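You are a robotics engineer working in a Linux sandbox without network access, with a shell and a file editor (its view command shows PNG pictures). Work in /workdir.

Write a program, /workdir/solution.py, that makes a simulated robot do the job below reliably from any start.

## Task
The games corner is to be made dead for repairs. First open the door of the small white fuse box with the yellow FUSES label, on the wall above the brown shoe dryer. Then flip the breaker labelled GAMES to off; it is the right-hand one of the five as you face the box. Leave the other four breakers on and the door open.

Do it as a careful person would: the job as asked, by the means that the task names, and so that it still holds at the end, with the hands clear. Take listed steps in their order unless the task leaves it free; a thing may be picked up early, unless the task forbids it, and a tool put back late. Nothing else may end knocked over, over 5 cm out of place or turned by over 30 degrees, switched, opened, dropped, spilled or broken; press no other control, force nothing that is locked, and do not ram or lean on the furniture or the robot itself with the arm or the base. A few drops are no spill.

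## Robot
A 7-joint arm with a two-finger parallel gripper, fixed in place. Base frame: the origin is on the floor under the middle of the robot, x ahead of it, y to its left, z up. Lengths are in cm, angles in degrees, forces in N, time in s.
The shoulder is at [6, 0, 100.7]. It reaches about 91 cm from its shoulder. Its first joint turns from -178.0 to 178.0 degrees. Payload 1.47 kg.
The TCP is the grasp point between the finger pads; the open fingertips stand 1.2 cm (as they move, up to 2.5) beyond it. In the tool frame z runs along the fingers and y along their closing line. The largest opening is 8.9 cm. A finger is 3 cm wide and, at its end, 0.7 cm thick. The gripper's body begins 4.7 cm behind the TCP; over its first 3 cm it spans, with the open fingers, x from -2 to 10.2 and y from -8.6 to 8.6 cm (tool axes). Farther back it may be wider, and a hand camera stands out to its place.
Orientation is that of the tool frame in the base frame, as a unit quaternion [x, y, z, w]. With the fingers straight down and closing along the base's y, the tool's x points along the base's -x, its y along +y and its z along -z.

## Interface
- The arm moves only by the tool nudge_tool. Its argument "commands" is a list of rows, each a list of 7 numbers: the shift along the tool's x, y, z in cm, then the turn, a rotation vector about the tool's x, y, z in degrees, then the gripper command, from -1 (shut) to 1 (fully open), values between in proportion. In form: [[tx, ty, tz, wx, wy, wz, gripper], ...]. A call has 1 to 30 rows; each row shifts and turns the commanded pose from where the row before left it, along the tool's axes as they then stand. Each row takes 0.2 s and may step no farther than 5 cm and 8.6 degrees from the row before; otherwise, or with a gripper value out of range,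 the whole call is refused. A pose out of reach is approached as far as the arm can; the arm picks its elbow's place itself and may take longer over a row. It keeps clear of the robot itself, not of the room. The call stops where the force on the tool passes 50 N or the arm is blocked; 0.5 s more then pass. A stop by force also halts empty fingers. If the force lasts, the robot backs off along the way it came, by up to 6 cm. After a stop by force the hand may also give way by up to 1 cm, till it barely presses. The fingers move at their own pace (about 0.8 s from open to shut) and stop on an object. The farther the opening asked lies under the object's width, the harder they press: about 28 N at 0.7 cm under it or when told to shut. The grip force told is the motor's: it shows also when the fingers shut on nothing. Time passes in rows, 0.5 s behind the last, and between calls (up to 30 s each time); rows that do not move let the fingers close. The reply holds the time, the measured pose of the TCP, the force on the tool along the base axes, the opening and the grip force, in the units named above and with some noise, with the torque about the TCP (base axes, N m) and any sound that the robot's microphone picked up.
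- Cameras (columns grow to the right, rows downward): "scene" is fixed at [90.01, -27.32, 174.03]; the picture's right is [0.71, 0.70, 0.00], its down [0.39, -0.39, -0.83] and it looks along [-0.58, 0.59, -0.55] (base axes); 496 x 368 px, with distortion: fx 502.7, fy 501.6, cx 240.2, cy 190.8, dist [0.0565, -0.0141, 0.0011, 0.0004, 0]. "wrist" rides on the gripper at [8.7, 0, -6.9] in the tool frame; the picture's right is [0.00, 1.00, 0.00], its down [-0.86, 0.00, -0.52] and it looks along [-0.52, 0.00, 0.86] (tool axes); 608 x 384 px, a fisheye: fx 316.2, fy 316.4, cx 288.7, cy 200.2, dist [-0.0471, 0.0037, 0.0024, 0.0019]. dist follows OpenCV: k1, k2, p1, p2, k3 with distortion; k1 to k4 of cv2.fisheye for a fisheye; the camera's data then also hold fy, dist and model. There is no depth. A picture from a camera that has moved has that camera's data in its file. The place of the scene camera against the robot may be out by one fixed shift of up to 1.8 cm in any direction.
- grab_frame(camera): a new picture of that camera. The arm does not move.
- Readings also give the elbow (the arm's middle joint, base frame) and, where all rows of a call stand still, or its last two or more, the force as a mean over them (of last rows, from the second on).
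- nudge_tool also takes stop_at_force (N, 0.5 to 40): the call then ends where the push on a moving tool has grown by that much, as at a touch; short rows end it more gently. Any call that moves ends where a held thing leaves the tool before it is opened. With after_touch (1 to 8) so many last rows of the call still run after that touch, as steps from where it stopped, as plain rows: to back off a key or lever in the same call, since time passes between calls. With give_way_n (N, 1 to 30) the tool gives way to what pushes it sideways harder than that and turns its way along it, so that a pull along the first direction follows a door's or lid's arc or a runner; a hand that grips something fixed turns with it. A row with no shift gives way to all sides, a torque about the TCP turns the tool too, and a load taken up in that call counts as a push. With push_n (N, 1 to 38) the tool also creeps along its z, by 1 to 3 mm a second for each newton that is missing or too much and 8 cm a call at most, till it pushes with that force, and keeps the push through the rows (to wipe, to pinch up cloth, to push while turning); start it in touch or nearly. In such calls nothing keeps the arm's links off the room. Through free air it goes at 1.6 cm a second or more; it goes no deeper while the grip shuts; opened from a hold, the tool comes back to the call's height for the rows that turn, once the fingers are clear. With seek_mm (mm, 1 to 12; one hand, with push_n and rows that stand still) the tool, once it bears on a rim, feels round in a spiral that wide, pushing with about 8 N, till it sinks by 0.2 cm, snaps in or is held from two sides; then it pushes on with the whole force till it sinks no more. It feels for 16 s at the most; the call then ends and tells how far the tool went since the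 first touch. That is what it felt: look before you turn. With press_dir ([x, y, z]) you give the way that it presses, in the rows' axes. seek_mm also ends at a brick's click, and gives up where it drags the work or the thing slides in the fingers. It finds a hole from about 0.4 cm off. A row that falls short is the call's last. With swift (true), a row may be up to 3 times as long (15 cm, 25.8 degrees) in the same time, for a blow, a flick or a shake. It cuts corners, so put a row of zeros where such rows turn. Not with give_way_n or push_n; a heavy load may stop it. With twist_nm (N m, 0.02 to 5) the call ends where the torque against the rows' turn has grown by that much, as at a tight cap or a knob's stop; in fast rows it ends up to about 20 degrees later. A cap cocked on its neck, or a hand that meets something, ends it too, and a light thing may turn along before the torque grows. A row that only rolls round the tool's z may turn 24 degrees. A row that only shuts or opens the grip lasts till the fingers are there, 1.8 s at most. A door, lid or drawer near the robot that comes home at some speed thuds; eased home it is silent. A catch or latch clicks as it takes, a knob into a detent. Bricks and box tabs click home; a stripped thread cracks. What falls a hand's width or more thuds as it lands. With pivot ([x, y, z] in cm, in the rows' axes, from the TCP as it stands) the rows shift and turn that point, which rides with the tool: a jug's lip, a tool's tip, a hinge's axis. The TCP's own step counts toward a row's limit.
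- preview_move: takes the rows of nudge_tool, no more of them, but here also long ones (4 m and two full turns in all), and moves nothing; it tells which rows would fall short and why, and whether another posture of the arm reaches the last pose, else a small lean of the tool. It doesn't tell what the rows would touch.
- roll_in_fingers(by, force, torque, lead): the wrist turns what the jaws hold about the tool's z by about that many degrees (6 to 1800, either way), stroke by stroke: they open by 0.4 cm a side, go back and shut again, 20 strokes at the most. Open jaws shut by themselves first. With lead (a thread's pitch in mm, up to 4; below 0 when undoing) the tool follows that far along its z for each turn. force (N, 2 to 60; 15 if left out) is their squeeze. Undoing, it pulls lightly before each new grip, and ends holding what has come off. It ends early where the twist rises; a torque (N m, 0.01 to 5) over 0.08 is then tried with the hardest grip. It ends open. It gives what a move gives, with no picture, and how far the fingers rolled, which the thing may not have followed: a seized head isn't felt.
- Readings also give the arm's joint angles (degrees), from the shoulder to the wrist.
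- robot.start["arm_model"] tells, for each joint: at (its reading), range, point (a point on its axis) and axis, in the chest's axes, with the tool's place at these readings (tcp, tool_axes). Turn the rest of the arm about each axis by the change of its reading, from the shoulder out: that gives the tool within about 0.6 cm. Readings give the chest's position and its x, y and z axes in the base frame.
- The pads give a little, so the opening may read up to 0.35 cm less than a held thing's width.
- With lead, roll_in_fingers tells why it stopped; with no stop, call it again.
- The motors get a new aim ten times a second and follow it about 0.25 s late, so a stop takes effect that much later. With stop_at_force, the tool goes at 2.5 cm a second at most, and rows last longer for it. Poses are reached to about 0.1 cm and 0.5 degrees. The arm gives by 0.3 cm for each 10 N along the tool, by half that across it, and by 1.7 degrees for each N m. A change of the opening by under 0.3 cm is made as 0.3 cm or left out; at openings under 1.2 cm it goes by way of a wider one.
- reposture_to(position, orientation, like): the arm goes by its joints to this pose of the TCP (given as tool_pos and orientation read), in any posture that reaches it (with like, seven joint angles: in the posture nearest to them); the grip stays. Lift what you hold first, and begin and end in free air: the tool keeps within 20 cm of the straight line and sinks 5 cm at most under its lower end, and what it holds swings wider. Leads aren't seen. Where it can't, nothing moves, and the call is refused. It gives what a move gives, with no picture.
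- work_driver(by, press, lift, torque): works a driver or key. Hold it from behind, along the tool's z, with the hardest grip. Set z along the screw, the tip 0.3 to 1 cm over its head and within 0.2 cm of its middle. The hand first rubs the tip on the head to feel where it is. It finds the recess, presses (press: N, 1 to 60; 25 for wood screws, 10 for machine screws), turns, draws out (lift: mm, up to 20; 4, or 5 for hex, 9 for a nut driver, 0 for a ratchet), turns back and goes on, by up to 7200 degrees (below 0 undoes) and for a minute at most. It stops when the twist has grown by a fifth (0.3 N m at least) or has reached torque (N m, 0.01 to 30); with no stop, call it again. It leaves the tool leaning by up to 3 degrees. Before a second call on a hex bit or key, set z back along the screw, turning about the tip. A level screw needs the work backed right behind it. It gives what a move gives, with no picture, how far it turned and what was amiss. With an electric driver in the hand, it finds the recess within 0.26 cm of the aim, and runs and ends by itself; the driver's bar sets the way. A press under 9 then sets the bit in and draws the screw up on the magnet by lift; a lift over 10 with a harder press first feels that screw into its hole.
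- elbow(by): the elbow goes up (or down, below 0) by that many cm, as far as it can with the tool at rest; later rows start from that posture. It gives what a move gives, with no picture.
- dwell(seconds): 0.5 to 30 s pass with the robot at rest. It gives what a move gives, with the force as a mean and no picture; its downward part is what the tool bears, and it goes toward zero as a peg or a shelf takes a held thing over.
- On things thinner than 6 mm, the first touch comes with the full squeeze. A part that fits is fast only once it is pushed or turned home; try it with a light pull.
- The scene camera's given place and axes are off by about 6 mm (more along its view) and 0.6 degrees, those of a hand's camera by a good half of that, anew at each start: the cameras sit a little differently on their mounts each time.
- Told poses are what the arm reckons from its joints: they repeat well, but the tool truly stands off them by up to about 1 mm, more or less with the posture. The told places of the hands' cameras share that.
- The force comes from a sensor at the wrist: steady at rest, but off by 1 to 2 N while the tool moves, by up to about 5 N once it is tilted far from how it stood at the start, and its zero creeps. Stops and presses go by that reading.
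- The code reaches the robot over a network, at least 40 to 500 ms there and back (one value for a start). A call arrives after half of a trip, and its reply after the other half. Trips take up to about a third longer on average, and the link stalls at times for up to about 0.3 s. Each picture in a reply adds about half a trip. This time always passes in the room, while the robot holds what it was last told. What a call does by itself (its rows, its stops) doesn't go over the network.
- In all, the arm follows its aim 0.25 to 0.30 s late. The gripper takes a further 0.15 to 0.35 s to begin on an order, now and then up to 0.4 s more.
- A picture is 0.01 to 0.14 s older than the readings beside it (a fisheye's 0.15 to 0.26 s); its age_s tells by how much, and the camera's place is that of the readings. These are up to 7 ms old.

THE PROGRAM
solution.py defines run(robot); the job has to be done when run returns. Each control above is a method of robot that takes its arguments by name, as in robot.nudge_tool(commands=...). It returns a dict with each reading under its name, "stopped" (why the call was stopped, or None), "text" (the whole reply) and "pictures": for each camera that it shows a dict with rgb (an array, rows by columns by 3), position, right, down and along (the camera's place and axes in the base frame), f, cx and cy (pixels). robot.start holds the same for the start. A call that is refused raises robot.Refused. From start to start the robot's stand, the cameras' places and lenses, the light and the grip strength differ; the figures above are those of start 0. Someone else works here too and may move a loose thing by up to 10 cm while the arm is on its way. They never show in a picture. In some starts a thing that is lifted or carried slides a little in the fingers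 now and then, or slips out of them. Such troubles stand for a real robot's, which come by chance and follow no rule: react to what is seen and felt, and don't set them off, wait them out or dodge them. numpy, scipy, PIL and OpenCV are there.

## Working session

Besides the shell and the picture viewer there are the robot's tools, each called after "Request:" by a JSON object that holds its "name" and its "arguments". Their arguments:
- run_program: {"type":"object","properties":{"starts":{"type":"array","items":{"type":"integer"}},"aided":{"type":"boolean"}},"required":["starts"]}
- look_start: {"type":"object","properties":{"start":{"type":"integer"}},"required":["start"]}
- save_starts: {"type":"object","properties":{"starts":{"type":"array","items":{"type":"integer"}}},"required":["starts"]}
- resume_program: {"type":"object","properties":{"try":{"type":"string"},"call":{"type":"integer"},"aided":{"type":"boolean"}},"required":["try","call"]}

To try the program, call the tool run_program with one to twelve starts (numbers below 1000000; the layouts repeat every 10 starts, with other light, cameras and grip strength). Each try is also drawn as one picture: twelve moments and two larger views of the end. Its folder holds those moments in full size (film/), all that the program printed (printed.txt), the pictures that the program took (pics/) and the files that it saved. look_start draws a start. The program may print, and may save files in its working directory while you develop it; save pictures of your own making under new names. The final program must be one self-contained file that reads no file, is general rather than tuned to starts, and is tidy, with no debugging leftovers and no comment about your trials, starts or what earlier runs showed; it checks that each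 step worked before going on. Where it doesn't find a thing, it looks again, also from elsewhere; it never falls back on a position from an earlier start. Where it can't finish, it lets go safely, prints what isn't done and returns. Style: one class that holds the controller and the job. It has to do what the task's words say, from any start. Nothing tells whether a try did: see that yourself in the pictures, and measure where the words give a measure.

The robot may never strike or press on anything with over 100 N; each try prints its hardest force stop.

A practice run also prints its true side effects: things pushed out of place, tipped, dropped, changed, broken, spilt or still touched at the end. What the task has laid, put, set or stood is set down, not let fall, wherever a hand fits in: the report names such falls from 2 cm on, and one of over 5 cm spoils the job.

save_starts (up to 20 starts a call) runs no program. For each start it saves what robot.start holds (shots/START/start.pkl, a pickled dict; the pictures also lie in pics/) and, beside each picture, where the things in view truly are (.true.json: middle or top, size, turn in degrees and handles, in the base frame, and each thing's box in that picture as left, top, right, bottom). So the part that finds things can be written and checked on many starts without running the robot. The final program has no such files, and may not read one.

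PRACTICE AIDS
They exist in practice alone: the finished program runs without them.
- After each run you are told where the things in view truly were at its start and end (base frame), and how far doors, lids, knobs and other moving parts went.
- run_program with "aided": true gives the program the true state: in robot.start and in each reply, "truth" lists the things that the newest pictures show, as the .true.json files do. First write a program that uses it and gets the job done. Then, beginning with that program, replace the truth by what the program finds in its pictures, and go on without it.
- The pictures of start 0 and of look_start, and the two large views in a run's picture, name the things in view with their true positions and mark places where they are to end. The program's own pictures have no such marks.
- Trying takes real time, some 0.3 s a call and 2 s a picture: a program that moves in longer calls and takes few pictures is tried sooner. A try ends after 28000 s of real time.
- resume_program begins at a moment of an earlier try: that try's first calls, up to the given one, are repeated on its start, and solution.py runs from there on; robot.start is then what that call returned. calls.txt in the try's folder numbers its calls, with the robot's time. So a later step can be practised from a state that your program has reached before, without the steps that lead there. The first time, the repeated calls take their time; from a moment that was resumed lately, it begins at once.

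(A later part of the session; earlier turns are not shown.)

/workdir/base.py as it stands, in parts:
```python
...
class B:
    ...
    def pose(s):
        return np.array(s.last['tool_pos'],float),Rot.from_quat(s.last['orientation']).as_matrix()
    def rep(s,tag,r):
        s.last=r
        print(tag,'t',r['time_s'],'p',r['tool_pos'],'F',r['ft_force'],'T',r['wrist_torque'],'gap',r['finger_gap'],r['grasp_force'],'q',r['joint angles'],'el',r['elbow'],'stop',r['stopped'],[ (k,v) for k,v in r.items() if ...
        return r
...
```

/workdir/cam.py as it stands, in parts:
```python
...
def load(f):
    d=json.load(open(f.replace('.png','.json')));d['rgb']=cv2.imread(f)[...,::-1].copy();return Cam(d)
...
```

View /workdir/my/m.png

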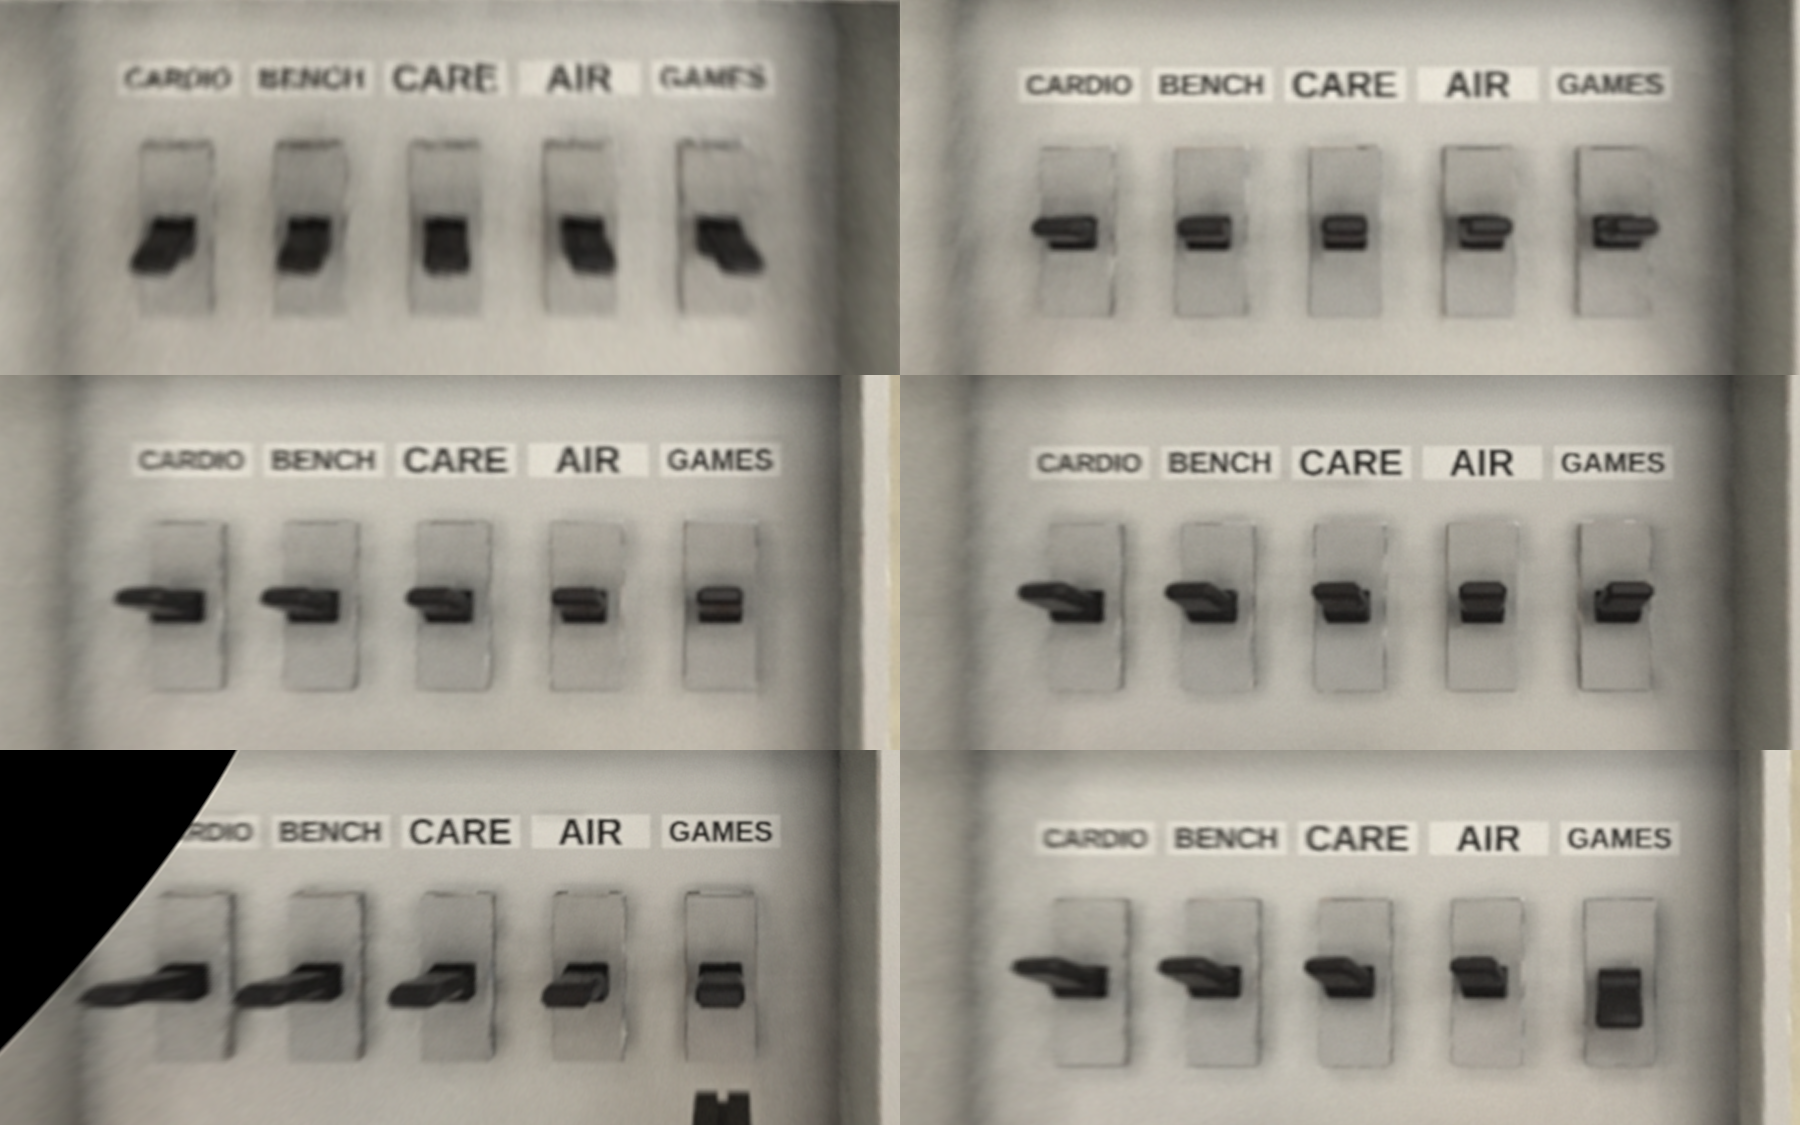

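```bash
cd /workdir; cat > job.py <<'E'
"""Open the fuse box and switch off its right-hand breaker, GAMES.

Lengths are in cm, angles in degrees, forces in N. Places on the box are given as
(u, v, w): to the right along the shut door, out of it into the room, and up.
"""
from itertools import combinations, product
from types import SimpleNamespace

import cv2
import numpy as np
from scipy import ndimage
from scipy.optimize import least_squares
from scipy.spatial.transform import Rotation

UP = np.array([0.0, 0.0, 1.0])

# The gripper
OPEN, AJAR, SHUT = 1.0, -0.15, -1.0
TIP_REACH = 2.45        # shut fingertips beyond the TCP
FINGER_HALF = 1.5       # half a finger's width

# The door
DOOR_GOAL = 102.0       # how far it is swung
DOOR_ENOUGH = 85.0      # from here on it counts as open
GRASP_PITCH = 25.0      # fingers point down by this much at the handle
GRASP_SKEW = 15.0       # and come from the side of the door's free edge

# The breakers
BREAKERS = 5
LEVER_HALF = 1.1        # from the middle of a raised lever up to its top, and in to its root
LEVER_TRAVEL = 1.5      # how far a finger sinks while a lever goes over
LEVER_DROP = 0.5        # a lever that is off lies at least this much lower


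class FuseBoxJob:
    """The arm's controller, the wrist camera's vision and the steps of the job."""

    def __init__(self, robot):
        self.robot = robot
        self.reading = robot.start
        self.aim = self.pose()
        self.fingers = OPEN
        self.shoulder = np.add(robot.start["chest position"], robot.start["arm_model"]["point"][0])
        self.door = None
        self.door_angle = 0.0
        self.to_do = ["open the fuse box door", "switch the GAMES breaker off"]

    # ------------------------------------------------------------------ geometry

    @staticmethod
    def heading(yaw):
        return np.array([np.cos(np.radians(yaw)), np.sin(np.radians(yaw)), 0.0])

    @classmethod
    def tool_axes(cls, yaw, pitch):
        """Fingers toward yaw and down by pitch, closing level, the camera on top."""
        z = cls.heading(yaw) * np.cos(np.radians(pitch)) - UP * np.sin(np.radians(pitch))
        y = cls.heading(yaw - 90)
        return np.column_stack([np.cross(y, z), y, z])

    @classmethod
    def place(cls, origin, yaw, u, v, w):
        """Base-frame points for (u, v, w) on an upright face that one faces along yaw."""
        u, v, w = (np.asarray(a, float)[..., None] for a in (u, v, w))
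        return origin + u * cls.heading(yaw - 90) - v * cls.heading(yaw) + w * UP

    @classmethod
    def local(cls, origin, yaw, points):
        """The inverse of place."""
        return (points - origin) @ np.column_stack([cls.heading(yaw - 90), -cls.heading(yaw), UP])

    def box_pose(self, u, v, w, turn=0.0, pitch=0.0):
        """A tool pose by the box, from the hinge's middle; turn is toward the right."""
        door = self.door
        return self.place(door.hinge, door.yaw, u, v, w), self.tool_axes(door.yaw - turn, pitch)

    def door_pose(self, angle, u, v, w):
        """A tool pose for the handle, riding on the door as it stands open by angle."""
        yaw = self.door.yaw - angle
        return (self.place(self.door.hinge, yaw, u, v, w),
                self.tool_axes(yaw + GRASP_SKEW, GRASP_PITCH))

    # ---------------------------------------------------------------- controller

    def pose(self):
        return (np.array(self.reading["tool_pos"], float),
                Rotation.from_quat(self.reading["orientation"]).as_matrix())

    def force(self):
        return np.array(self.reading.get("mean force", self.reading["ft_force"]), float)

    def still(self, rows):
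        return [[0.0] * 6 + [self.fingers]] * rows

    def send(self, rows, **options):
        """Runs the rows. Returns False if they were stopped."""
        for first in range(0, len(rows), 30):
            self.reading = self.robot.nudge_tool(commands=rows[first:first + 30], **options)
            if self.reading["stopped"]:
                return False
        return True

    def follow(self, poses, step, loaded=False, **options):
        """Goes through the poses in rows of at most step. Returns False if it was stopped.

        Under load the arm stands off its aim, so the rows then count from the aim.
        """
        position, axes = self.aim if loaded else self.pose()
        rows = []
        for goal, goal_axes in poses:
            turn = Rotation.from_matrix(axes.T @ goal_axes).as_rotvec(degrees=True)
            count = int(max(np.linalg.norm(goal - position) / step, np.linalg.norm(turn) / 5)) + 1
            for _ in range(count):
                shift = axes.T @ (goal - position) / count
                rows.append([float(a) for a in (*shift, *(turn / count), self.fingers)])
                axes = axes @ Rotation.from_rotvec(turn / count, degrees=True).as_matrix()
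            position = goal
        done = self.send(rows + self.still(2), **options)
        self.aim = (position, axes) if done else self.pose()
        return done

    def travel(self, *poses, step=2.0):
        """A move through free air, which has to arrive."""
        for pose in poses:
            for _ in range(3):
                self.follow([pose], step)
                if np.linalg.norm(self.force()) > 15:
                    raise RuntimeError("the hand met something on its way")
                position, axes = self.pose()
                off = np.degrees(Rotation.from_matrix(axes.T @ pose[1]).magnitude())
                if np.linalg.norm(position - pose[0]) < 0.6 and off < 3:
                    break
                self.raise_elbow()
            else:
                raise RuntimeError("the arm cannot get to where it has to go")

    def set_fingers(self, command, **options):
        self.fingers = command
        self.send(self.still(6), **options)
        self.aim = self.pose()

    def raise_elbow(self):
        try:
            self.reading = self.robot.elbow(by=30)
        except self.robot.Refused:
            pass

    # -------------------------------------------------------------------- camera

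    def look(self):
        picture = self.robot.grab_frame(camera="wrist")["pictures"]["wrist"]
        return self.make_view(picture)

    @staticmethod
    def make_view(picture):
        axes = np.column_stack([picture["right"], picture["down"], picture["along"]])
        matrix = np.array([[picture["f"], 0, picture["cx"]],
                           [0, picture["fy"], picture["cy"]], [0, 0, 1]], float)
        return SimpleNamespace(rgb=np.asarray(picture["rgb"], np.float32),
                               position=np.array(picture["position"], float),
                               axes=Rotation.from_matrix(axes).as_matrix(),
                               matrix=matrix, dist=np.array(picture["dist"], float))

    @staticmethod
    def project(view, points):
        """Pixels of base-frame points in the fisheye picture."""
        x, y, z = np.moveaxis((points - view.position) @ view.axes, -1, 0)
        radius = np.hypot(x, y) + 1e-9
        angle = np.arctan2(radius, z)
        scale = angle * np.polyval([*view.dist[::-1], 1.0], angle ** 2) / radius
        return np.stack([x * scale, y * scale], -1) * view.matrix.diagonal()[:2] + view.matrix[:2, 2]

    @staticmethod
    def rays(view, pixels):
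        flat = cv2.fisheye.undistortPoints(np.asarray(pixels, float).reshape(-1, 1, 2),
                                           view.matrix, view.dist).reshape(-1, 2)
        rays = np.column_stack([flat, np.ones(len(flat))]) @ view.axes.T
        return rays / np.linalg.norm(rays, axis=1, keepdims=True)

    @classmethod
    def sample(cls, view, points, image=None):
        """The picture (or a map made from it) at a 2-D array of base-frame points."""
        pixels = cls.project(view, points).astype(np.float32)
        return cv2.remap(view.rgb if image is None else image, pixels, None, cv2.INTER_LINEAR,
                         borderMode=cv2.BORDER_REPLICATE)

    @staticmethod
    def meet(origins, rays):
        """The point nearest to the rays, and by how much the worst ray misses it."""
        across = [np.eye(3) - np.outer(ray, ray) for ray in rays]
        point = np.linalg.lstsq(sum(across), sum(a @ o for a, o in zip(across, origins)), rcond=None)[0]
        return point, max(np.linalg.norm(a @ (point - o)) for a, o in zip(across, origins))

    @staticmethod
    def darkness(view, width):
        """How much darker than its surroundings each pixel is (0 to 1), for things under width px."""
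        grey = cv2.GaussianBlur(view.rgb.mean(2), (0, 0), 0.7)
        smooth = cv2.medianBlur(grey, 5)
        around = cv2.morphologyEx(smooth, cv2.MORPH_CLOSE, np.ones((width, width), np.uint8))
        return np.clip(1 - grey / np.maximum(around, 10), 0, 1)

    # ----------------------------------------------------------- seeing the door

    def yellow_labels(self, view):
        """Corner rays (top left, then clockwise) of each yellow oblong with dark print on it."""
        red, green, blue = np.moveaxis(cv2.GaussianBlur(view.rgb, (0, 0), 0.8), -1, 0)
        yellow = (np.minimum(red, green) - blue) / (np.maximum(red, green) + 15)
        mask = cv2.morphologyEx((yellow > 0.36).astype(np.uint8), cv2.MORPH_CLOSE, np.ones((3, 3), np.uint8))
        size = np.array(mask.shape[::-1])
        found = []
        for contour in cv2.findContours(mask, cv2.RETR_EXTERNAL, cv2.CHAIN_APPROX_NONE)[0]:
            hull, outline = cv2.convexHull(contour), contour[:, 0]
            area = cv2.contourArea(hull)
            if area < 300 or cv2.contourArea(contour) < 0.6 * area:
                continue
            if outline.min() < 2 or (outline.max(0) > size - 3).any():
                continue
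            inside = cv2.fillConvexPoly(np.zeros_like(mask), hull, 1) > 0
            printed = np.mean(red[inside] < 0.6 * np.percentile(red[inside], 90))
            if not 0.1 < printed < 0.6:
                continue
            corners = self.corner_rays(self.rays(view, outline))
            if corners is not None:
                found.append(corners)
        return found

    @staticmethod
    def corner_rays(outline):
        """Fits four straight edges to the rays of an outline. None if it is no quadrangle."""
        ahead = outline.mean(0) / np.linalg.norm(outline.mean(0))
        right = np.cross(ahead, UP) / np.linalg.norm(np.cross(ahead, UP))
        axes = np.column_stack([right, np.cross(ahead, right), ahead])
        points = outline @ axes
        points = points / points[:, 2:]
        hull = cv2.convexHull((1000 * points[:, :2]).astype(np.float32))
        rough = cv2.approxPolyDP(hull, 0.025 * cv2.arcLength(hull, True), True)[:, 0] / 1000
        if len(rough) != 4:
            return None
        rough = rough[np.argsort(rough[:, 0])]
        left, far = (pair[np.argsort(pair[:, 1])] for pair in (rough[:2], rough[2:]))
        rough = np.array([left[0], far[0], far[1], left[1]])
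        lines = []
        for a, b in zip(rough, np.roll(rough, -1, 0)):
            length = np.linalg.norm(b - a)
            along, aside = ((points[:, :2] - a) @ np.array([b - a, (b - a)[::-1] * [1, -1]]).T / length).T
            near = (abs(along / length - 0.5) < 0.4) & (abs(aside) < 0.01)
            if near.sum() < 4:
                return None
            dx, dy, x, y = cv2.fitLine((1000 * points[near, :2]).astype(np.float32),
                                       cv2.DIST_HUBER, 0, 0.01, 0.01).ravel()
            lines.append(np.cross([x / 1000, y / 1000, 1], [dx, dy, 0]))
        corners = np.cross(np.roll(lines, 1, 0), lines)
        corners = (corners / corners[:, 2:]) @ axes.T
        return corners / np.linalg.norm(corners, axis=1, keepdims=True)

    def label_corners(self, centre, yaw, width, height):
        return self.place(centre, yaw, np.array([-1, 1, 1, -1]) * width / 2, 0,
                          np.array([1, 1, -1, -1]) * height / 2)

    def fit_label(self, sightings):
        """The upright oblong that fits (camera place, corner rays) pairs, if it is label-like."""
        origins = [origin for origin, _ in sightings]
        corners = np.array([self.meet(origins, [rays[i] for _, rays in sightings])[0] for i in range(4)])
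        right = (corners[1] + corners[2] - corners[0] - corners[3]) / 2
        guess = [*corners.mean(0), np.degrees(np.arctan2(right[1], right[0])) + 90,
                 np.linalg.norm(right), np.linalg.norm(corners[0] - corners[3])]

        def misses(x):
            model = self.label_corners(x[:3], *x[3:])
            return np.concatenate([((model - o) / np.linalg.norm(model - o, axis=1, keepdims=True) - rays).ravel()
                                   for o, rays in sightings])

        fit = least_squares(misses, guess)
        centre, (yaw, width, height) = fit.x[:3], fit.x[3:]
        error = np.degrees(abs(fit.fun).max())
        if (error < 1.2 and 6 < width < 25 and 2.5 * height < width < 6 * height
                and np.linalg.norm(centre - self.shoulder) < 100):
            return SimpleNamespace(centre=centre, yaw=yaw, width=width, height=height, error=error)
        return None

    def locate_label(self, views):
        """The label as the greatest number of these views (two at least) agree on it."""
        seen = [[(view.position, rays) for rays in self.yellow_labels(view)] for view in views]
        seen = [sightings for sightings in seen if sightings]
        for count in range(len(seen), 1, -1):
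            fits = [self.fit_label(sightings) for group in combinations(seen, count)
                    for sightings in product(*group)]
            fits = [fit for fit in fits if fit]
            if fits:
                return min(fits, key=lambda fit: fit.error)
        return None

    def locate_handle(self, views, label):
        """(u, v, w) of the middle of the handle's upright bar, from the label's centre."""
        maps = [self.darkness(view, 31) for view in views]

        def dark(u, v, w):
            points = self.place(label.centre, label.yaw, u, v, w)
            flat = points.reshape(len(points), -1, 3)
            return np.array([self.sample(view, flat, image).reshape(points.shape[:-1])
                             for view, image in zip(views, maps)])

        us, vs, ws = np.arange(label.width / 2 + 1.5, 24, 0.1), np.arange(1.5, 7, 0.1), np.arange(-18, 8, 0.25)
        bar = ndimage.uniform_filter1d(dark(*np.meshgrid(us, vs, ws, indexing="ij")), 7, axis=1)
        flanks = np.maximum(np.roll(bar, 12, axis=1), np.roll(bar, -12, axis=1))
        ridge = ndimage.uniform_filter1d(bar - flanks, 25, axis=3)
        score = ridge.min(0) + ridge.mean(0)
        i, j, k = np.unravel_index(score.argmax(), score.shape)
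        if ridge[:, i, j, k].min() < 0.1:
            return None
        along = (bar - flanks)[:, i, j].mean(0)
        runs = ndimage.label(ndimage.binary_closing(along > 0.35 * ridge[:, i, j, k].mean(), np.ones(5)))[0]
        span = ws[runs == runs[k]]
        if not runs[k] or not 5 < np.ptp(span) < 16:
            return None
        return np.array([us[i], vs[j], span.mean()])

    def edge_distance(self, views, points):
        """Index along the first axis of points[distance, side, run] where both sides lie on an edge."""
        strengths = []
        for view in views:
            colour = np.log(self.sample(view, points.reshape(len(points), -1, 3)) + 8)
            colour = np.median(colour.reshape(*points.shape[:3], 3), axis=2)
            slope = ndimage.gaussian_filter1d(colour, 1.5, axis=0, order=1)
            strengths.append(abs(slope.mean(2)) + 3 * abs(slope[..., 0] - slope[..., 2]))
        return np.sqrt(strengths).mean(0).prod(1).argmax()

    def locate_door(self, views):
        """The shut door: its hinge, its size and, from the hinge, its label and handle."""
        label = self.locate_label(views)
        handle = self.locate_handle(views, label) if label else None
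        if handle is None:
            return None
        sides, run = np.array([-1, 1])[:, None], np.linspace(-1, 1, 41)
        reach = np.arange(handle[0] + 2.5, handle[0] + 9, 0.1)
        half_width = reach[self.edge_distance(views, self.place(
            label.centre, label.yaw, reach[:, None, None] * sides, 0, handle[2] + 7 * run))]
        reach = np.arange(abs(handle[2]) + label.height, 22, 0.1)
        half_height = reach[self.edge_distance(views, self.place(
            label.centre, label.yaw, (handle[0] - 3) * run, 0, handle[2] + reach[:, None, None] * sides))]
        hinge = self.place(label.centre, label.yaw, -half_width, 0, handle[2])
        return SimpleNamespace(hinge=hinge, yaw=label.yaw, width=2 * half_width, top=half_height,
                               handle=np.array([half_width + handle[0], handle[1], 0.0]),
                               label=label, label_at=self.local(hinge, label.yaw, label.centre))

    def see_door_angle(self, view):
        """How far the door stands open, by its label. None if the label is not in view."""
        door, angles = self.door, np.arange(-5, 130, 0.25)
        corners = np.array([self.label_corners(self.place(door.hinge, door.yaw - a, *door.label_at), door.yaw - a,
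                                               door.label.width, door.label.height) for a in angles])
        expected = corners - view.position
        expected /= np.linalg.norm(expected, axis=2, keepdims=True)
        for rays in self.yellow_labels(view):
            error = np.degrees(np.linalg.norm(expected - rays, axis=2).max(1))
            if error.min() < 5:
                return float(angles[error.argmin()])
        return None

    # ------------------------------------------------------- seeing the breakers

    def lever_rays(self, view):
        """Rays to the row of black levers in the box, from left to right. None without such a row."""
        door, cell = self.door, 0.1
        u, w = np.meshgrid(np.arange(0, door.width, cell), np.arange(-door.top + 2, door.top - 2, cell))
        points = self.place(door.hinge, door.yaw, u, -3.0, w)
        dark = self.sample(view, points, self.darkness(view, 45))
        solid = cv2.morphologyEx((dark > 0.5).astype(np.uint8), cv2.MORPH_OPEN, np.ones((6, 6), np.uint8))
        _, _, stats, middles = cv2.connectedComponentsWithStats(solid)
        blobs = sorted(tuple(middle) for (_, _, wide, high, area), middle in zip(stats[1:] * cell, middles[1:] * cell)
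                       if 1.2 < wide < 5 and high < 4 and area * cell > 1.0)
        rows = []
        for row in combinations(blobs[:14], BREAKERS):
            gaps, heights = np.diff([blob[0] for blob in row]), [blob[1] for blob in row]
            if gaps.min() > 2 and np.ptp(gaps) < 0.2 * gaps.mean() and np.ptp(heights) < 2:
                rows.append(np.array(row))
        if len(rows) != 1:
            return None
        rays = self.place(door.hinge, door.yaw, u[0, 0] + rows[0][:, 0], -3.0, w[0, 0] + rows[0][:, 1]) - view.position
        return rays / np.linalg.norm(rays, axis=1, keepdims=True)

    def locate_levers(self):
        """(u, v, w) of the middles of all levers, from two views into the box that agree."""
        middle, sightings = self.door.width / 2, []
        self.fingers = OPEN
        for u, v, w in ((9, 13, 0), (1, 13, 0), (5, 16, 2), (11, 16, -2), (3, 11, -2)):
            self.travel(self.box_pose(middle + u, v, w))
            view = self.look()
            rays = self.lever_rays(view)
            if rays is None:
                continue
            for origin, earlier in sightings:
                points, misses = zip(*(self.meet([origin, view.position], pair) for pair in zip(earlier, rays)))
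                levers = self.local(self.door.hinge, self.door.yaw, np.array(points))
                if max(misses) < 0.3 and np.ptp(levers[:, 1]) < 1.5 and -12 < levers[:, 1].mean() < 0:
                    return levers
            sightings.append((view.position, rays))
        raise RuntimeError("the five breakers were not found in the box")

    @staticmethod
    def levers_off(levers):
        """Which levers hang lower than most do."""
        return levers[:, 2] < np.median(levers[:, 2]) - LEVER_DROP

    # ------------------------------------------------------------------- the job

    def lookout(self, yaw, reach, rise, pitch):
        return self.shoulder + reach * self.heading(yaw) + rise * UP, self.tool_axes(yaw, pitch)

    def find_label(self):
        """Looks round from close to the shoulder until two views show the yellow label."""
        roll = -self.reading["joint angles"][6]
        self.send([[0, 0, 0, 0, 0, roll / 12, self.fingers]] * 12)
        out = self.pose()[0] - self.shoulder
        yaw = np.degrees(np.arctan2(out[1], out[0]))
        self.travel(self.lookout(yaw / 2, 32, 34, 60))
        views = []
        for rise, pitch, yaws in ((31, 20, (0, 22, 44, 66)), (24, 5, (55, 33, 11, -11, -33))):
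            for yaw in yaws:
                self.travel(self.lookout(yaw, 39, rise, pitch))
                views.append(self.look())
                label = self.locate_label(views[-3:])
                if label:
                    return label
        raise RuntimeError("the yellow FUSES label was not found")

    def find_door(self):
        """Measures the door from three places in front of its label, and from more if need be."""
        label, views = self.find_label(), []
        for u, v, w, pitch in ((0, 21, 4, 12), (7, 15, 1, 10), (14, 19, 2, 5),
                               (3, 18, -2, 0), (10, 22, 5, 12), (15, 16, -1, 5)):
            self.travel((self.place(label.centre, label.yaw, u, v, w), self.tool_axes(label.yaw, pitch)))
            views.append(self.look())
            self.door = self.locate_door(views[-3:]) if len(views) >= 3 else None
            if self.door:
                return
        raise RuntimeError("the door's handle was not found")

    def holds_handle(self):
        return 0.4 < self.reading["finger_gap"] < 2.2

    def grasp_handle(self, angle):
        """Takes the handle of the door, which stands open by angle."""
        u, v, w = self.door.handle
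        position, axes = self.door_pose(angle, u, v + 0.4, w)
        self.fingers = AJAR
        self.travel((position - 5 * axes[:, 2], axes))
        if not self.follow([(position, axes)], 0.5, stop_at_force=5):
            if np.linalg.norm(self.pose()[0] - position) > 1.2:
                return False
            self.follow([(self.pose()[0] - 0.4 * axes[:, 2], axes)], 0.5)
        self.set_fingers(SHUT)
        return self.holds_handle()

    def swing_door(self, angle):
        """Leads the held handle round the hinge, easing off what pushes it out of its arc."""
        door = self.door
        hold = self.local(door.hinge, door.yaw - angle, self.aim[0])
        while angle < DOOR_GOAL:
            stretch = min(4.0 if angle < 8 else 10.0, DOOR_GOAL - angle)
            arc = [self.door_pose(a, *hold) for a in np.linspace(angle, angle + stretch, 6)[1:]]
            if not self.follow(arc, 1.2, loaded=True) or not self.holds_handle():
                return
            angle += stretch
            radial = self.force() @ self.heading(door.yaw - angle - 90)
            hold[0] += np.clip(radial / 30, -0.4, 0.4)

    def let_go(self):
        """Opens the fingers a little and draws them straight back."""
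        self.set_fingers(AJAR)
        position, axes = self.pose()
        self.follow([(position - 4.5 * axes[:, 2], axes)], 1.0)

    def check_door_angle(self):
        """Reads the door's angle off its label, from farther off if it is not seen at once."""
        for _ in range(3):
            angle = self.see_door_angle(self.look())
            if angle is not None:
                return angle
            position, axes = self.pose()
            self.follow([(position - 2 * axes[:, 2] + 2 * UP, axes)], 1.0)
        raise RuntimeError("the door's label was lost from view")

    def open_door(self):
        for _ in range(4):
            if self.grasp_handle(self.door_angle):
                self.swing_door(self.door_angle)
            self.let_go()
            self.door_angle = self.check_door_angle()
            print(f"The door stands open by {self.door_angle:.0f} degrees.")
            if self.door_angle >= DOOR_ENOUGH:
                return
        raise RuntimeError("the door did not come open")

    def cross_door(self):
        """Takes the hand from the door's outer side over its top to the front of the box."""
        door = self.door
        height = door.top + 7
        beside = self.place(door.hinge, door.yaw - self.door_angle, door.width - 9, 8, height)
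        self.travel((beside, self.tool_axes(door.yaw - 50, 20)), step=1.5)
        self.travel(self.box_pose(5, 20, height, 35, 20), step=1.5)
        self.travel(self.box_pose(door.width / 2 + 5, 16, height - 4, 5, 15))
        self.raise_elbow()

    def touch_breaker(self, lever):
        """Feels the breaker's face just above its lever. Returns the TCP's (v, w) at that touch."""
        u, v, w = lever
        expected = v - LEVER_HALF + TIP_REACH
        w += LEVER_HALF + FINGER_HALF + 0.7
        self.fingers = SHUT
        for _ in range(3):
            self.travel(self.box_pose(u, expected + 4.5, w), step=1.5)
            touched = not self.follow([self.box_pose(u, expected - 1.3, w)], 0.25, stop_at_force=3)
            depth = self.local(self.door.hinge, self.door.yaw, self.pose()[0])[1]
            if touched and depth < expected + 1.2:
                return depth, w
            w += 0.5 if touched else -0.4
        raise RuntimeError("the face of the GAMES breaker was not felt")

    def press_lever(self, lever):
        """Sets the shut fingertips over the lever and pushes down until it has gone over."""
        u = lever[0]
        v, w = self.touch_breaker(lever)
        v += 1.0
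        self.follow([self.box_pose(u, v, w)], 0.5)
        free, contact = self.force()[2], None
        for sink in np.arange(0.3, 6.0, 0.3):
            done = self.follow([self.box_pose(u, v, w - sink)], 0.5, loaded=True)
            push, height = self.force()[2] - free, self.pose()[0][2]
            if contact is None and push > 1.2:
                contact = height
            over = contact is not None and contact - height > LEVER_TRAVEL
            if not done or over or push > 42 or "click" in str(self.reading.get("heard")):
                break
        self.follow([self.box_pose(u, v, w), self.box_pose(u, v + 6, w)], 1.0, loaded=True)

    def switch_off(self):
        levers = self.locate_levers()
        for _ in range(3):
            if self.levers_off(levers)[-1]:
                break
            self.press_lever(levers[-1])
            levers = self.locate_levers()
        off = self.levers_off(levers)
        if not off[-1]:
            raise RuntimeError("the GAMES lever did not go down")
        if off[:-1].any():
            print("Not as asked: another breaker is off as well.")

    def withdraw(self):
        """Lets go of whatever is held and backs the hand off."""
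        try:
            self.let_go()
        except self.robot.Refused:
            print("The hand could not be drawn back.")

    def run(self):
        try:
            self.find_door()
            self.open_door()
            self.to_do.pop(0)
            self.cross_door()
            self.switch_off()
            print("Done: the door is open and GAMES is off.")
        except (RuntimeError, self.robot.Refused) as trouble:
            self.withdraw()
            print(f"Stopped: {trouble}. Not done: {'; '.join(self.to_do)}.")


def run(robot):
    FuseBoxJob(robot).run()
E
cat > off.py <<'E'
import json,cv2,numpy as np,types,pickle,importlib,job
np.set_printoptions(precision=2,suppress=True,linewidth=170)
class R:
    start=pickle.load(open('/workdir/shots/0/start.pkl','rb'));Refused=Exception
J=job.FuseBoxJob(R)
def V(f):
    d=json.load(open(f.replace('.png','.json')));d['rgb']=cv2.imread(f)[...,::-1].copy();return J.make_view(d)
E
cat > t5.py <<'E'
from off import *
import time
C=[V(f'runs/004_start8/pics/{i:03d}_wrist.png') for i in (4,6,8,11)]
for c in C:print([J.project(c,c.position+r*10).round(1).tolist() for r in J.yellow_labels(c)])
print(J.locate_label(C[:2]))
t=time.time();J.door=J.locate_door(C[1:]);print(J.door,time.time()-t)
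print(J.see_door_angle(V('runs/005_start8/pics/044_wrist.png')),J.see_door_angle(C[1]))
fs=['006_start8/pics/056','006_start8/pics/058','006_start8/pics/061','006_start8/pics/063','006_start8/pics/065','007_start8/pics/112','007_start8/pics/115']
L=[V(f'runs/{f}_wrist.png') for f in fs];Rr=[J.lever_rays(v) for v in L];print([r is not None for r in Rr])
for a,b in((1,2),(2,3),(5,6)):
    p,m=zip(*(J.meet([L[a].position,L[b].position],x) for x in zip(Rr[a],Rr[b])));print(np.c_[p,J.local(J.door.hinge,J.door.yaw,np.array(p)),m])
E
python3 t5.py
```

```text
[[[229.4, 89.8], [351.7, 75.5], [347.7, 95.0], [233.1, 109.8]]]
[[[188.1, 133.0], [324.3, 130.2], [322.3, 157.3], [193.0, 158.1]]]
[[[99.0, 142.4], [220.7, 135.3], [222.8, 166.8], [105.9, 170.2]]]
[[[42.6, 94.5], [191.0, 67.8], [198.4, 111.6], [55.5, 126.9]]]
namespace(centre=array([ 59.91,  31.36, 125.58]), yaw=np.float64(41.195170333293596), width=np.float64(13.54495578566581), height=np.float64(3.098771013715969), error=np.float64(0.1455865732846721))
namespace(hinge=array([ 49.13,  44.32, 119.91]), yaw=np.float64(41.21028897098707), width=np.float64(33.71545837055194), top=np.float64(12.857769888388185), handle=array([29.72,  3.7 ,  0.  ]), label=namespace(centre=array([ 60.24,  31.64, 125.41]), yaw=np.float64(41.21028897098707), width=np.float64(13.715458370551985), height=np.float64(3.257769888388199), error=np.float64(0.300413215383803)), label_at=array([16.86, -0.  ,  5.5 ])) 0.40352797508239746
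None 0.25
[True, True, True, True, True, True, True]
[[ 56.06  42.6  119.88   5.85  -4.08  -0.03   0.05]
 [ 59.75  38.66 119.78  11.25  -4.26  -0.13   0.07]
 [ 63.28  34.29 119.85  16.86  -4.04  -0.06   0.06]
 [ 67.03  30.4  119.77  22.26  -4.3   -0.14   0.04]
 [ 70.63  26.07 119.83  27.89  -4.15  -0.08   0.02]]
[[ 56.01  42.24 120.04   6.09  -3.8    0.13   0.04]
 [ 59.7   38.51 119.94  11.33  -4.12   0.03   0.06]
 [ 63.3   34.36 119.94  16.83  -4.1    0.03   0.06]
 [ 66.66  29.9  120.04  22.39  -3.69   0.12   0.03]
 [ 70.47  25.95 119.96  27.88  -3.95   0.05   0.05]]
[[ 55.97  42.25 119.99   6.06  -3.78   0.08   0.08]
 [ 59.56  38.26 119.96  11.43  -3.86   0.05   0.1 ]
 [ 63.15  34.16 119.93  16.88  -3.86   0.02   0.11]
 [ 66.64  29.95 119.98  22.34  -3.71   0.07   0.08]
 [ 70.05  25.68 119.19  27.8   -3.46  -0.72   0.08]]
```

```bash
cd /workdir; python3 - <<'E'
s=open('job.py').read()
s=s.replace("LEVER_HALF = 1.1        # from the middle of a raised lever up to its top, and in to its root\n","LEVER_RISE = 1.4        # from the middle of a raised lever up to its top\nLEVER_ROOT = 0.6        # and in to the breaker's face\n")
s=s.replace("v - LEVER_HALF + TIP","v - LEVER_ROOT + TIP").replace("w += LEVER_HALF + FINGER_HALF + 0.7","w += LEVER_RISE + FINGER_HALF + 0.8")
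open('job.py','w').write(s)
E
cat > dbg.py <<'E'


import sys
np.set_printoptions(precision=2,suppress=True,linewidth=200)
def _wrap(name,show=True):
    f=getattr(FuseBoxJob,name)
    def g(self,*a,**k):
        r=f(self,*a,**k);print('##',name,str(r).replace('np.float64','').replace('\n',' '));return r
    setattr(FuseBoxJob,name,g)
for n in ('find_label','locate_door','locate_levers','touch_breaker','grasp_handle','see_door_angle'):_wrap(n)
def _log(self,tag):
    r=self.reading;p=np.array(r['tool_pos']);e=np.array(r['elbow'])
    if self.door:p,e=(self.local(self.door.hinge,self.door.yaw,x) for x in (p,e))
    st=[];f=sys._getframe(2)
    while f:
        if f.f_code.co_name not in('follow','travel','g','run','_send') and 'solution' in f.f_code.co_filename:st.append(f.f_code.co_name)
        f=f.f_back
    print(tag,st[0] if st else '',r['time_s'],'p',p,'F',self.force().round(1),'gap',r['finger_gap'],'q',np.round(r['joint angles']).astype(int),'el',e.round(0),r['stopped'] or '',r.get('heard',''),[l for l in r['text'].split('\n') if ':' not in l or 'short' in l])
_s=FuseBoxJob.send
def _send(self,rows,**k):
    r=_s(self,rows,**k);_log(self,'S');return r
FuseBoxJob.send=_send
_e=FuseBoxJob.raise_elbow
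def _el(self):
    _e(self);_log(self,'ELBOW')
FuseBoxJob.raise_elbow=_el
E
cat job.py dbg.py > solution.py
```

```text
(no output)
```

Request:
{"name": "run_program", "arguments": {"starts": [4]}}

```text
start 4: the program ran to its end; ended at 109 s after 58 calls; force stops 0; side effects: none; picture: runs/008_start4/film.png
truly, at the start (base frame, cm): fuse box door middle [57.0, 41.1, 120.0], turned to 0.0 degrees (shut 0.0, open 120.0)
truly, at the end (base frame, cm): fuse box door middle [29.9, 41.9, 120.0], turned to 102.7 degrees (shut 0.0, open 120.0); games breaker middle [67.0, 36.4, 119.4], turned to -28.0 degrees (shut -28.0, open 28.0); care breaker middle [58.7, 43.6, 120.6], turned to 28.0 degrees (shut -28.0, open 28.0); air breaker middle [62.8, 40.0, 120.6], turned to 28.0 degrees (shut -28.0, open 28.0); bench breaker middle [54.5, 47.2, 120.6], turned to 28.0 degrees (shut -28.0, open 28.0); cardio breaker middle [50.4, 50.8, 120.6], turned to 28.0 degrees (shut -28.0, open 28.0); gel dispenser lever middle [82.1, 17.1, 146.4], turned to -0.0 degrees (shut 0.0, open 14.0)
truly, parts that move: fuse box door turns from 0 (shut) to 120 (open) degrees: 0 at the start, 0 to 102.8 on the way, 102.7 at the end; gel dispenser lever turns from 0 (shut) to 14 (open) degrees: -0 at the start, -0 to -0 on the way, -0 at the end; fresh air fan dial turns from -75 (shut) to 75 (open) degrees: -75 at the start, -75 to -75 on the way, -75 at the end; air filter door turns from 0 (shut) to 110 (open) degrees: 0 at the start, 0 to 0 on the way, 0 at the end; games breaker turns from -28 (shut) to 28 (open) degrees: 28 at the start, -28 to 28 on the way, -28 at the end; air breaker turns from -28 (shut) to 28 (open) degrees: 28 at the start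, 28 to 28 on the way, 28 at the end; care breaker turns from -28 (shut) to 28 (open) degrees: 28 at the start, 28 to 28 on the way, 28 at the end; bench breaker turns from -28 (shut) to 28 (open) degrees: 28 at the start, 28 to 28 on the way, 28 at the end
 -9 -36 -21] el [19. 70.  6.]   []
## locate_levers [[ 5.92 -3.95  0.02]  [11.44 -3.94  0.  ]  [16.97 -3.93 -0.01]  [22.51 -3.72  0.06]  [28.09 -3.85  0.01]]
S touch_breaker 82.9 p [28.11  2.46  3.73] F [-0.2  0.5 -0. ] gap 0.0 q [-49  40  90 115 -17 -21 -25] el [25. 62.  3.]   []
S touch_breaker 87.5 p [28.16 -1.72  3.71] F [-0.1  0.3  0. ] gap 0.0 q [-36  40  82 106 -14 -20 -27] el [25. 58.  2.] stopped in row 20: the force on the tool changed by as much as was asked; the commanded pose now lies on the row's line, as far along as the tool got  []
## touch_breaker ((-1.7174041248734755), (3.7075982823722997))
S press_lever 89.1 p [28.04 -0.73  3.75] F [-0.2  0.4 -0.4] gap 0.0 q [-39  40  84 109 -15 -20 -26] el [25. 59.  2.]   []
S press_lever 90.3 p [28.07 -0.75  3.41] F [-0.2  0.4 -0. ] gap 0.0 q [-39  40  83 109 -15 -21 -26] el [25. 59.  2.]   []
S press_lever 91.5 p [28.08 -0.74  3.12] F [-0.1  0.4 -0.1] gap 0.0 q [-39  40  83 109 -15 -21 -26] el [25. 59.  2.]   []
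S press_lever 92.7 p [28.06 -0.72  2.83] F [-0.1  0.6 -0.3] gap 0.0 q [-39  41  83 110 -15 -22 -26] el [25. 58.  2.]   []
S press_lever 94.0 p [28.06 -0.74  2.62] F [-0.2  0.5 -0.2] gap 0.0 q [-39  41  83 110 -15 -22 -26] el [25. 58.  2.]   []
S press_lever 95.2 p [28.08 -0.7   2.54] F [0.4 0.6 3.8] gap 0.0 q [-39  41  83 110 -16 -22 -27] el [25. 58.  2.]   []
S press_lever 96.4 p [28.07 -0.68  2.52] F [0.8 0.6 7.3] gap 0.0 q [-39  41  82 110 -16 -23 -27] el [25. 58.  2.]   []
S press_lever 97.6 p [28.08 -0.66  2.49] F [-0.7 -0.9 10.4] gap 0.0 q [-39  42  82 110 -16 -23 -27] el [26. 58.  2.]   []
S press_lever 98.9 p [28.04 -0.65  2.45] F [-0.1 -0.6 12.7] gap 0.0 q [-38  42  82 110 -16 -24 -27] el [25. 58.  2.]   []
S press_lever 100.1 p [28.06 -0.58  2.38] F [-0.7 -1.2 15.8] gap 0.0 q [-38  42  82 110 -16 -24 -27] el [26. 58.  2.]   []
S press_lever 101.3 p [28.08 -0.67  0.93] F [-2.7 -2.4  4.9] gap 0.0 q [-38  42  81 111 -16 -24 -27] el [26. 58.  1.]  click []
S press_lever 104.5 p [27.98  5.3   3.77] F [-0.4  0.5 -0.2] gap 0.0 q [-57  40  96 121 -18 -22 -23] el [25. 65.  3.]   []
S locate_levers 106.6 p [25.93 13.01 -0.03] F [-0.5  0.3 -0.1] gap 8.88 q [-77  43 107 140 -22 -27 -22] el [24. 71.  3.]   []
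S locate_levers 108.7 p [18.   12.96 -0.01] F [-0.2  0.4  0. ] gap 8.88 q [-83  32 120 146 -12 -36 -18] el [18. 70.  7.]   []
## locate_levers [[ 5.96 -3.87  0.03]  [11.47 -3.85  0.04]  [17.02 -3.76  0.04]  [22.51 -3.63  0.08]  [28.06 -3.47 -0.78]]
Done: the door is open and GAMES is off.
```

```bash
cd /workdir; cut -c1-330 runs/008_start4/printed.txt | head -42
```

```text
S find_label 3.0 p [ 31.66  -5.14 137.41] F [ 0.3  0.2 -0.3] gap 8.88 q [-22  -3   9  40   1 142   0] el [ 10.  -1. 130.]   []
S find_label 5.4 p [ 37.81  -3.19 134.77] F [ 0.5 -0.   0.2] gap 8.88 q [-23 -35   7  93   9  92  -7] el [ -5.   5. 128.]   []
S find_label 8.2 p [ 44.97   0.03 131.74] F [0.  0.2 0.1] gap 8.88 q [-13 -54   8 138  23  27 -17] el [-14.   5. 122.]   []
S find_label 11.0 p [ 42.21  14.62 131.67] F [ 0.1  0.2 -0.3] gap 8.88 q [  4 -54  12 137  30  28 -22] el [-15.  -0. 122.]   []
S find_label 13.8 p [ 34.06  26.98 131.69] F [-0.4  0.4 -0.2] gap 8.88 q [ 21 -55  14 137  37  31 -27] el [-14.  -6. 122.]   []
## find_label namespace(centre=array([ 56.76,  41.44, 126.07]), yaw=(49.07295070286251), width=(13.896726508716673), height=(3.2574397912948214), error=(0.07401001457680584))
S find_door 16.0 p [ 43.    25.61 130.09] F [-0.2  0.2 -0.1] gap 8.88 q [ 42 -42  -4 137  49  12 -54] el [ -5. -11. 126.]   []
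S find_door 18.2 p [ 52.22  25.58 126.99] F [ 0.1  0.6 -0.6] gap 8.88 q [ 69 -31 -30 128  62   4 -78] el [  4. -12. 128.]   []
S find_door 20.4 p [ 54.91  17.84 128.09] F [-0.3  0.2 -0.3] gap 8.88 q [ 72 -39 -41 127  64   9 -89] el [  4. -16. 126.]   []
## locate_door namespace(hinge=array([ 43.84,  52.38, 120.46]), yaw=(49.093417330377164), width=(33.83800120282076), top=(12.833738720922442), handle=array([29.84,  3.8 ,  0.  ]), label=namespace(centre=array([ 56.62,  41.3 , 126.08]), yaw=(49.093417330377164), width=(13.838001202820804), height=(3.308738720922455), error=(0.110
S grasp_handle 23.2 p [30.93  8.51  2.19] F [-0.2  0.4 -0.2] gap 3.76 q [ 81  -3 -67 101  63  50 -82] el [ 9. 61. 10.]   []
S grasp_handle 26.2 p [29.89  4.11 -0.1 ] F [-0.4  0.2 -0.2] gap 3.76 q [ 75  11 -66  96  77  55 -85] el [ 7. 55.  9.]   []
S set_fingers 28.9 p [30.13  4.1  -0.1 ] F [ 2.8  0.2 -0.2] gap 0.96 q [ 75  11 -66  96  77  55 -85] el [ 7. 55.  9.]   []
## grasp_handle True
S swing_door 30.9 p [29.78  6.31 -0.11] F [ 2.1 -2.3 -0.2] gap 0.96 q [ 83  -1 -65 104  66  41 -81] el [ 9. 60. 10.]   []
S swing_door 32.9 p [29.25  8.41 -0.1 ] F [ 1.5 -2.2 -0.2] gap 0.96 q [ 83 -12 -58 111  52  28 -72] el [11. 65.  9.]   []
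S swing_door 34.9 p [27.34 13.4  -0.07] F [ 0.7 -2.1  0.2] gap 0.96 q [ 63 -23 -33 127  35  13 -52] el [10. 71.  9.]   []
S swing_door 36.9 p [24.64 17.91 -0.06] F [0.1 0.2 0. ] gap 0.96 q [ 39 -31  -9 139  24   8 -31] el [ 5. 75.  8.]   []
S swing_door 39.0 p [21.07 21.97 -0.07] F [-0.2  4.1 -0.3] gap 0.96 q [ 17 -42  13 147  19  10 -11] el [-4. 77.  5.]   []
S swing_door 41.8 p [16.89 25.3  -0.06] F [ 0.2  0.7 -0.1] gap 0.96 q [  5 -58  28 150  18  20   6] el [-12.  78.  -0.]   []
S swing_door 44.2 p [12.35 27.78 -0.08] F [ 0.3  1.6 -4.6] gap 0.96 q [  6 -67  33 149   3  33  30] el [-14.  81.  -4.]   []
S swing_door 46.8 p [ 7.33 29.5  -0.09] F [ 0.4  1.1 -6.6] gap 0.96 q [ 18 -62  36 141 -21  52  61] el [-9. 83. -2.]   []
S swing_door 49.4 p [ 2.06 30.34 -0.12] F [ 1.4  1.7 -7.2] gap 0.96 q [ 35 -42  40 127 -40  79  88] el [-2. 80.  5.]   []
S swing_door 51.8 p [-3.27 30.23 -0.11] F [-1.1 -0.8 -9.7] gap 0.96 q [ 40 -20  49 111 -47 104 105] el [ 1. 70.  9.]   []
S swing_door 53.8 p [-8.42 29.22  0.02] F [ 1.6  1.1 -9.1] gap 0.96 q [ 44  12  67  88 -60 136 124] el [ 2. 56.  8.]   []
S swing_door 55.9 p [-10.45  28.54   0.03] F [  0.5   0.  -11.8] gap 0.96 q [ 55  22  63  78 -65 145 128] el [-0. 52.  7.]   []
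S set_fingers 59.5 p [-10.39  28.56  -0.08] F [ 0.3  0.1 -0.2] gap 3.8 q [ 55  22  63  78 -64 145 128] el [-0. 52.  7.]   []
S let_go 61.5 p [-14.56  28.71   2.15] F [0.4 0.2 0.3] gap 3.8 q [ 71  30  57  62 -76 154 123] el [-5. 50.  4.]   []
## see_door_angle 103.0
The door stands open by 103 degrees.
S cross_door 65.3 p [-13.38  22.5   19.85] F [0.2 0.2 0.2] gap 3.8 q [ 57  11  62  65 -88 120  79] el [-0. 57.  8.]   []
S cross_door 69.3 p [ 4.99 19.99 19.78] F [0.2 0.2 0.1] gap 3.8 q [ -21   46  146  101 -106  114   68] el [22. 55.  4.]   []
S cross_door 72.1 p [21.97 15.96 15.79] F [-0.1  0.2  0. ] gap 3.8 q [ -30   89  152  113 -109   85   31] el [ 34.  56. -14.]   []
ELBOW cross_door 74.6 p [21.79 15.92 15.86] F [-0.4  0.6  0.1] gap 3.8 q [-111   34  149  119  -10   16   -7] el [12. 75.  7.]   []
S locate_levers 77.4 p [25.99 13.06 -0.05] F [-0.2  0.4 -0.1] gap 8.88 q [-77  44 108 140 -18 -27 -25] el [24. 72.  2.]   []
S locate_levers 79.5 p [17.98 13.05 -0.08] F [-0.4  0.2 -0. ] gap 8.88 q [-82  33 120 147  -9 -36 -21] el [19. 70.  6.]   []
## locate_levers [[ 5.92 -3.95  0.02]  [11.44 -3.94  0.  ]  [16.97 -3.93 -0.01]  [22.51 -3.72  0.06]  [28.09 -3.85  0.01]]
S touch_breaker 82.9 p [28.11  2.46  3.73] F [-0.2  0.5 -0. ] gap 0.0 q [-49  40  90 115 -17 -21 -25] el [25. 62.  3.]   []
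S touch_breaker 87.5 p [28.16 -1.72  3.71] F [-0.1  0.3  0. ] gap 0.0 q [-36  40  82 106 -14 -20 -27] el [25. 58.  2.] stopped in row 20: the force on the tool changed by as much as was asked; the commanded pose now lies on the row's line, as far along as the tool got  []
## touch_breaker ((-1.7174041248734755), (3.7075982823722997))
S press_lever 89.1 p [28.04 -0.73  3.75] F [-0.2  0.4 -0.4] gap 0.0 q [-39  40  84 109 -15 -20 -26] el [25. 59.  2.]   []
S press_lever 90.3 p [28.07 -0.75  3.41] F [-0.2  0.4 -0. ] gap 0.0 q [-39  40  83 109 -15 -21 -26] el [25. 59.  2.]   []
```

View /workdir/runs/008_start4/film.png

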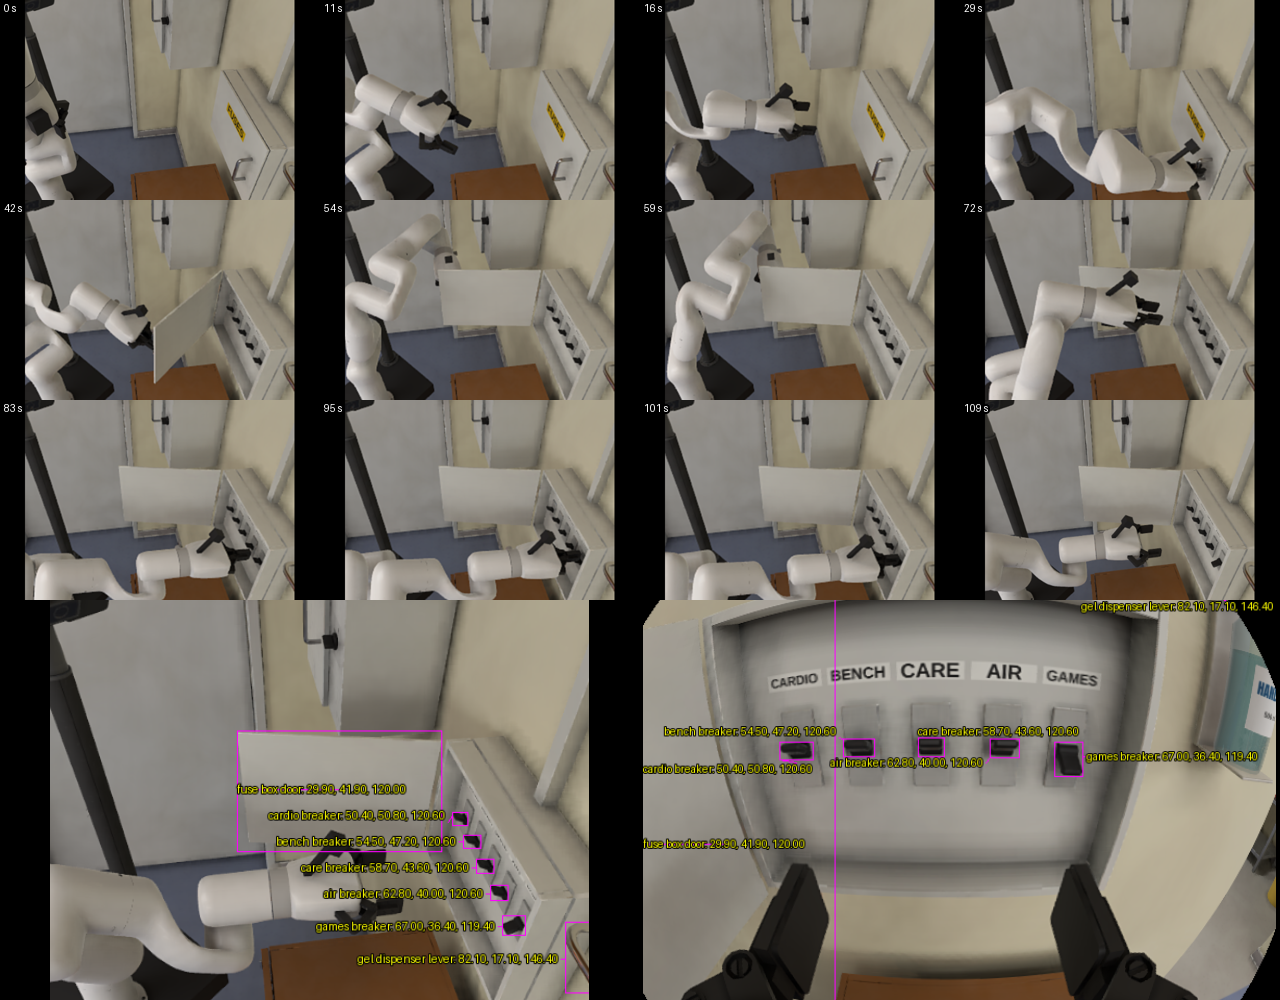

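```bash
cd /workdir; python3 - <<'E'
s=open('job.py').read()
s=s.replace("""            radial = self.force() @ self.heading(door.yaw - angle - 90)
            hold[0] += np.clip(radial / 30, -0.4, 0.4)
""","""            outward, _, upward = self.local(0.0, door.yaw - angle, self.force())
            hold += np.clip(np.array([outward, 0.0, upward]) / 30, -0.4, 0.4)
""")
open('job.py','w').write(s)
E
cat job.py dbg.py > solution.py
```

```text
(no output)
```

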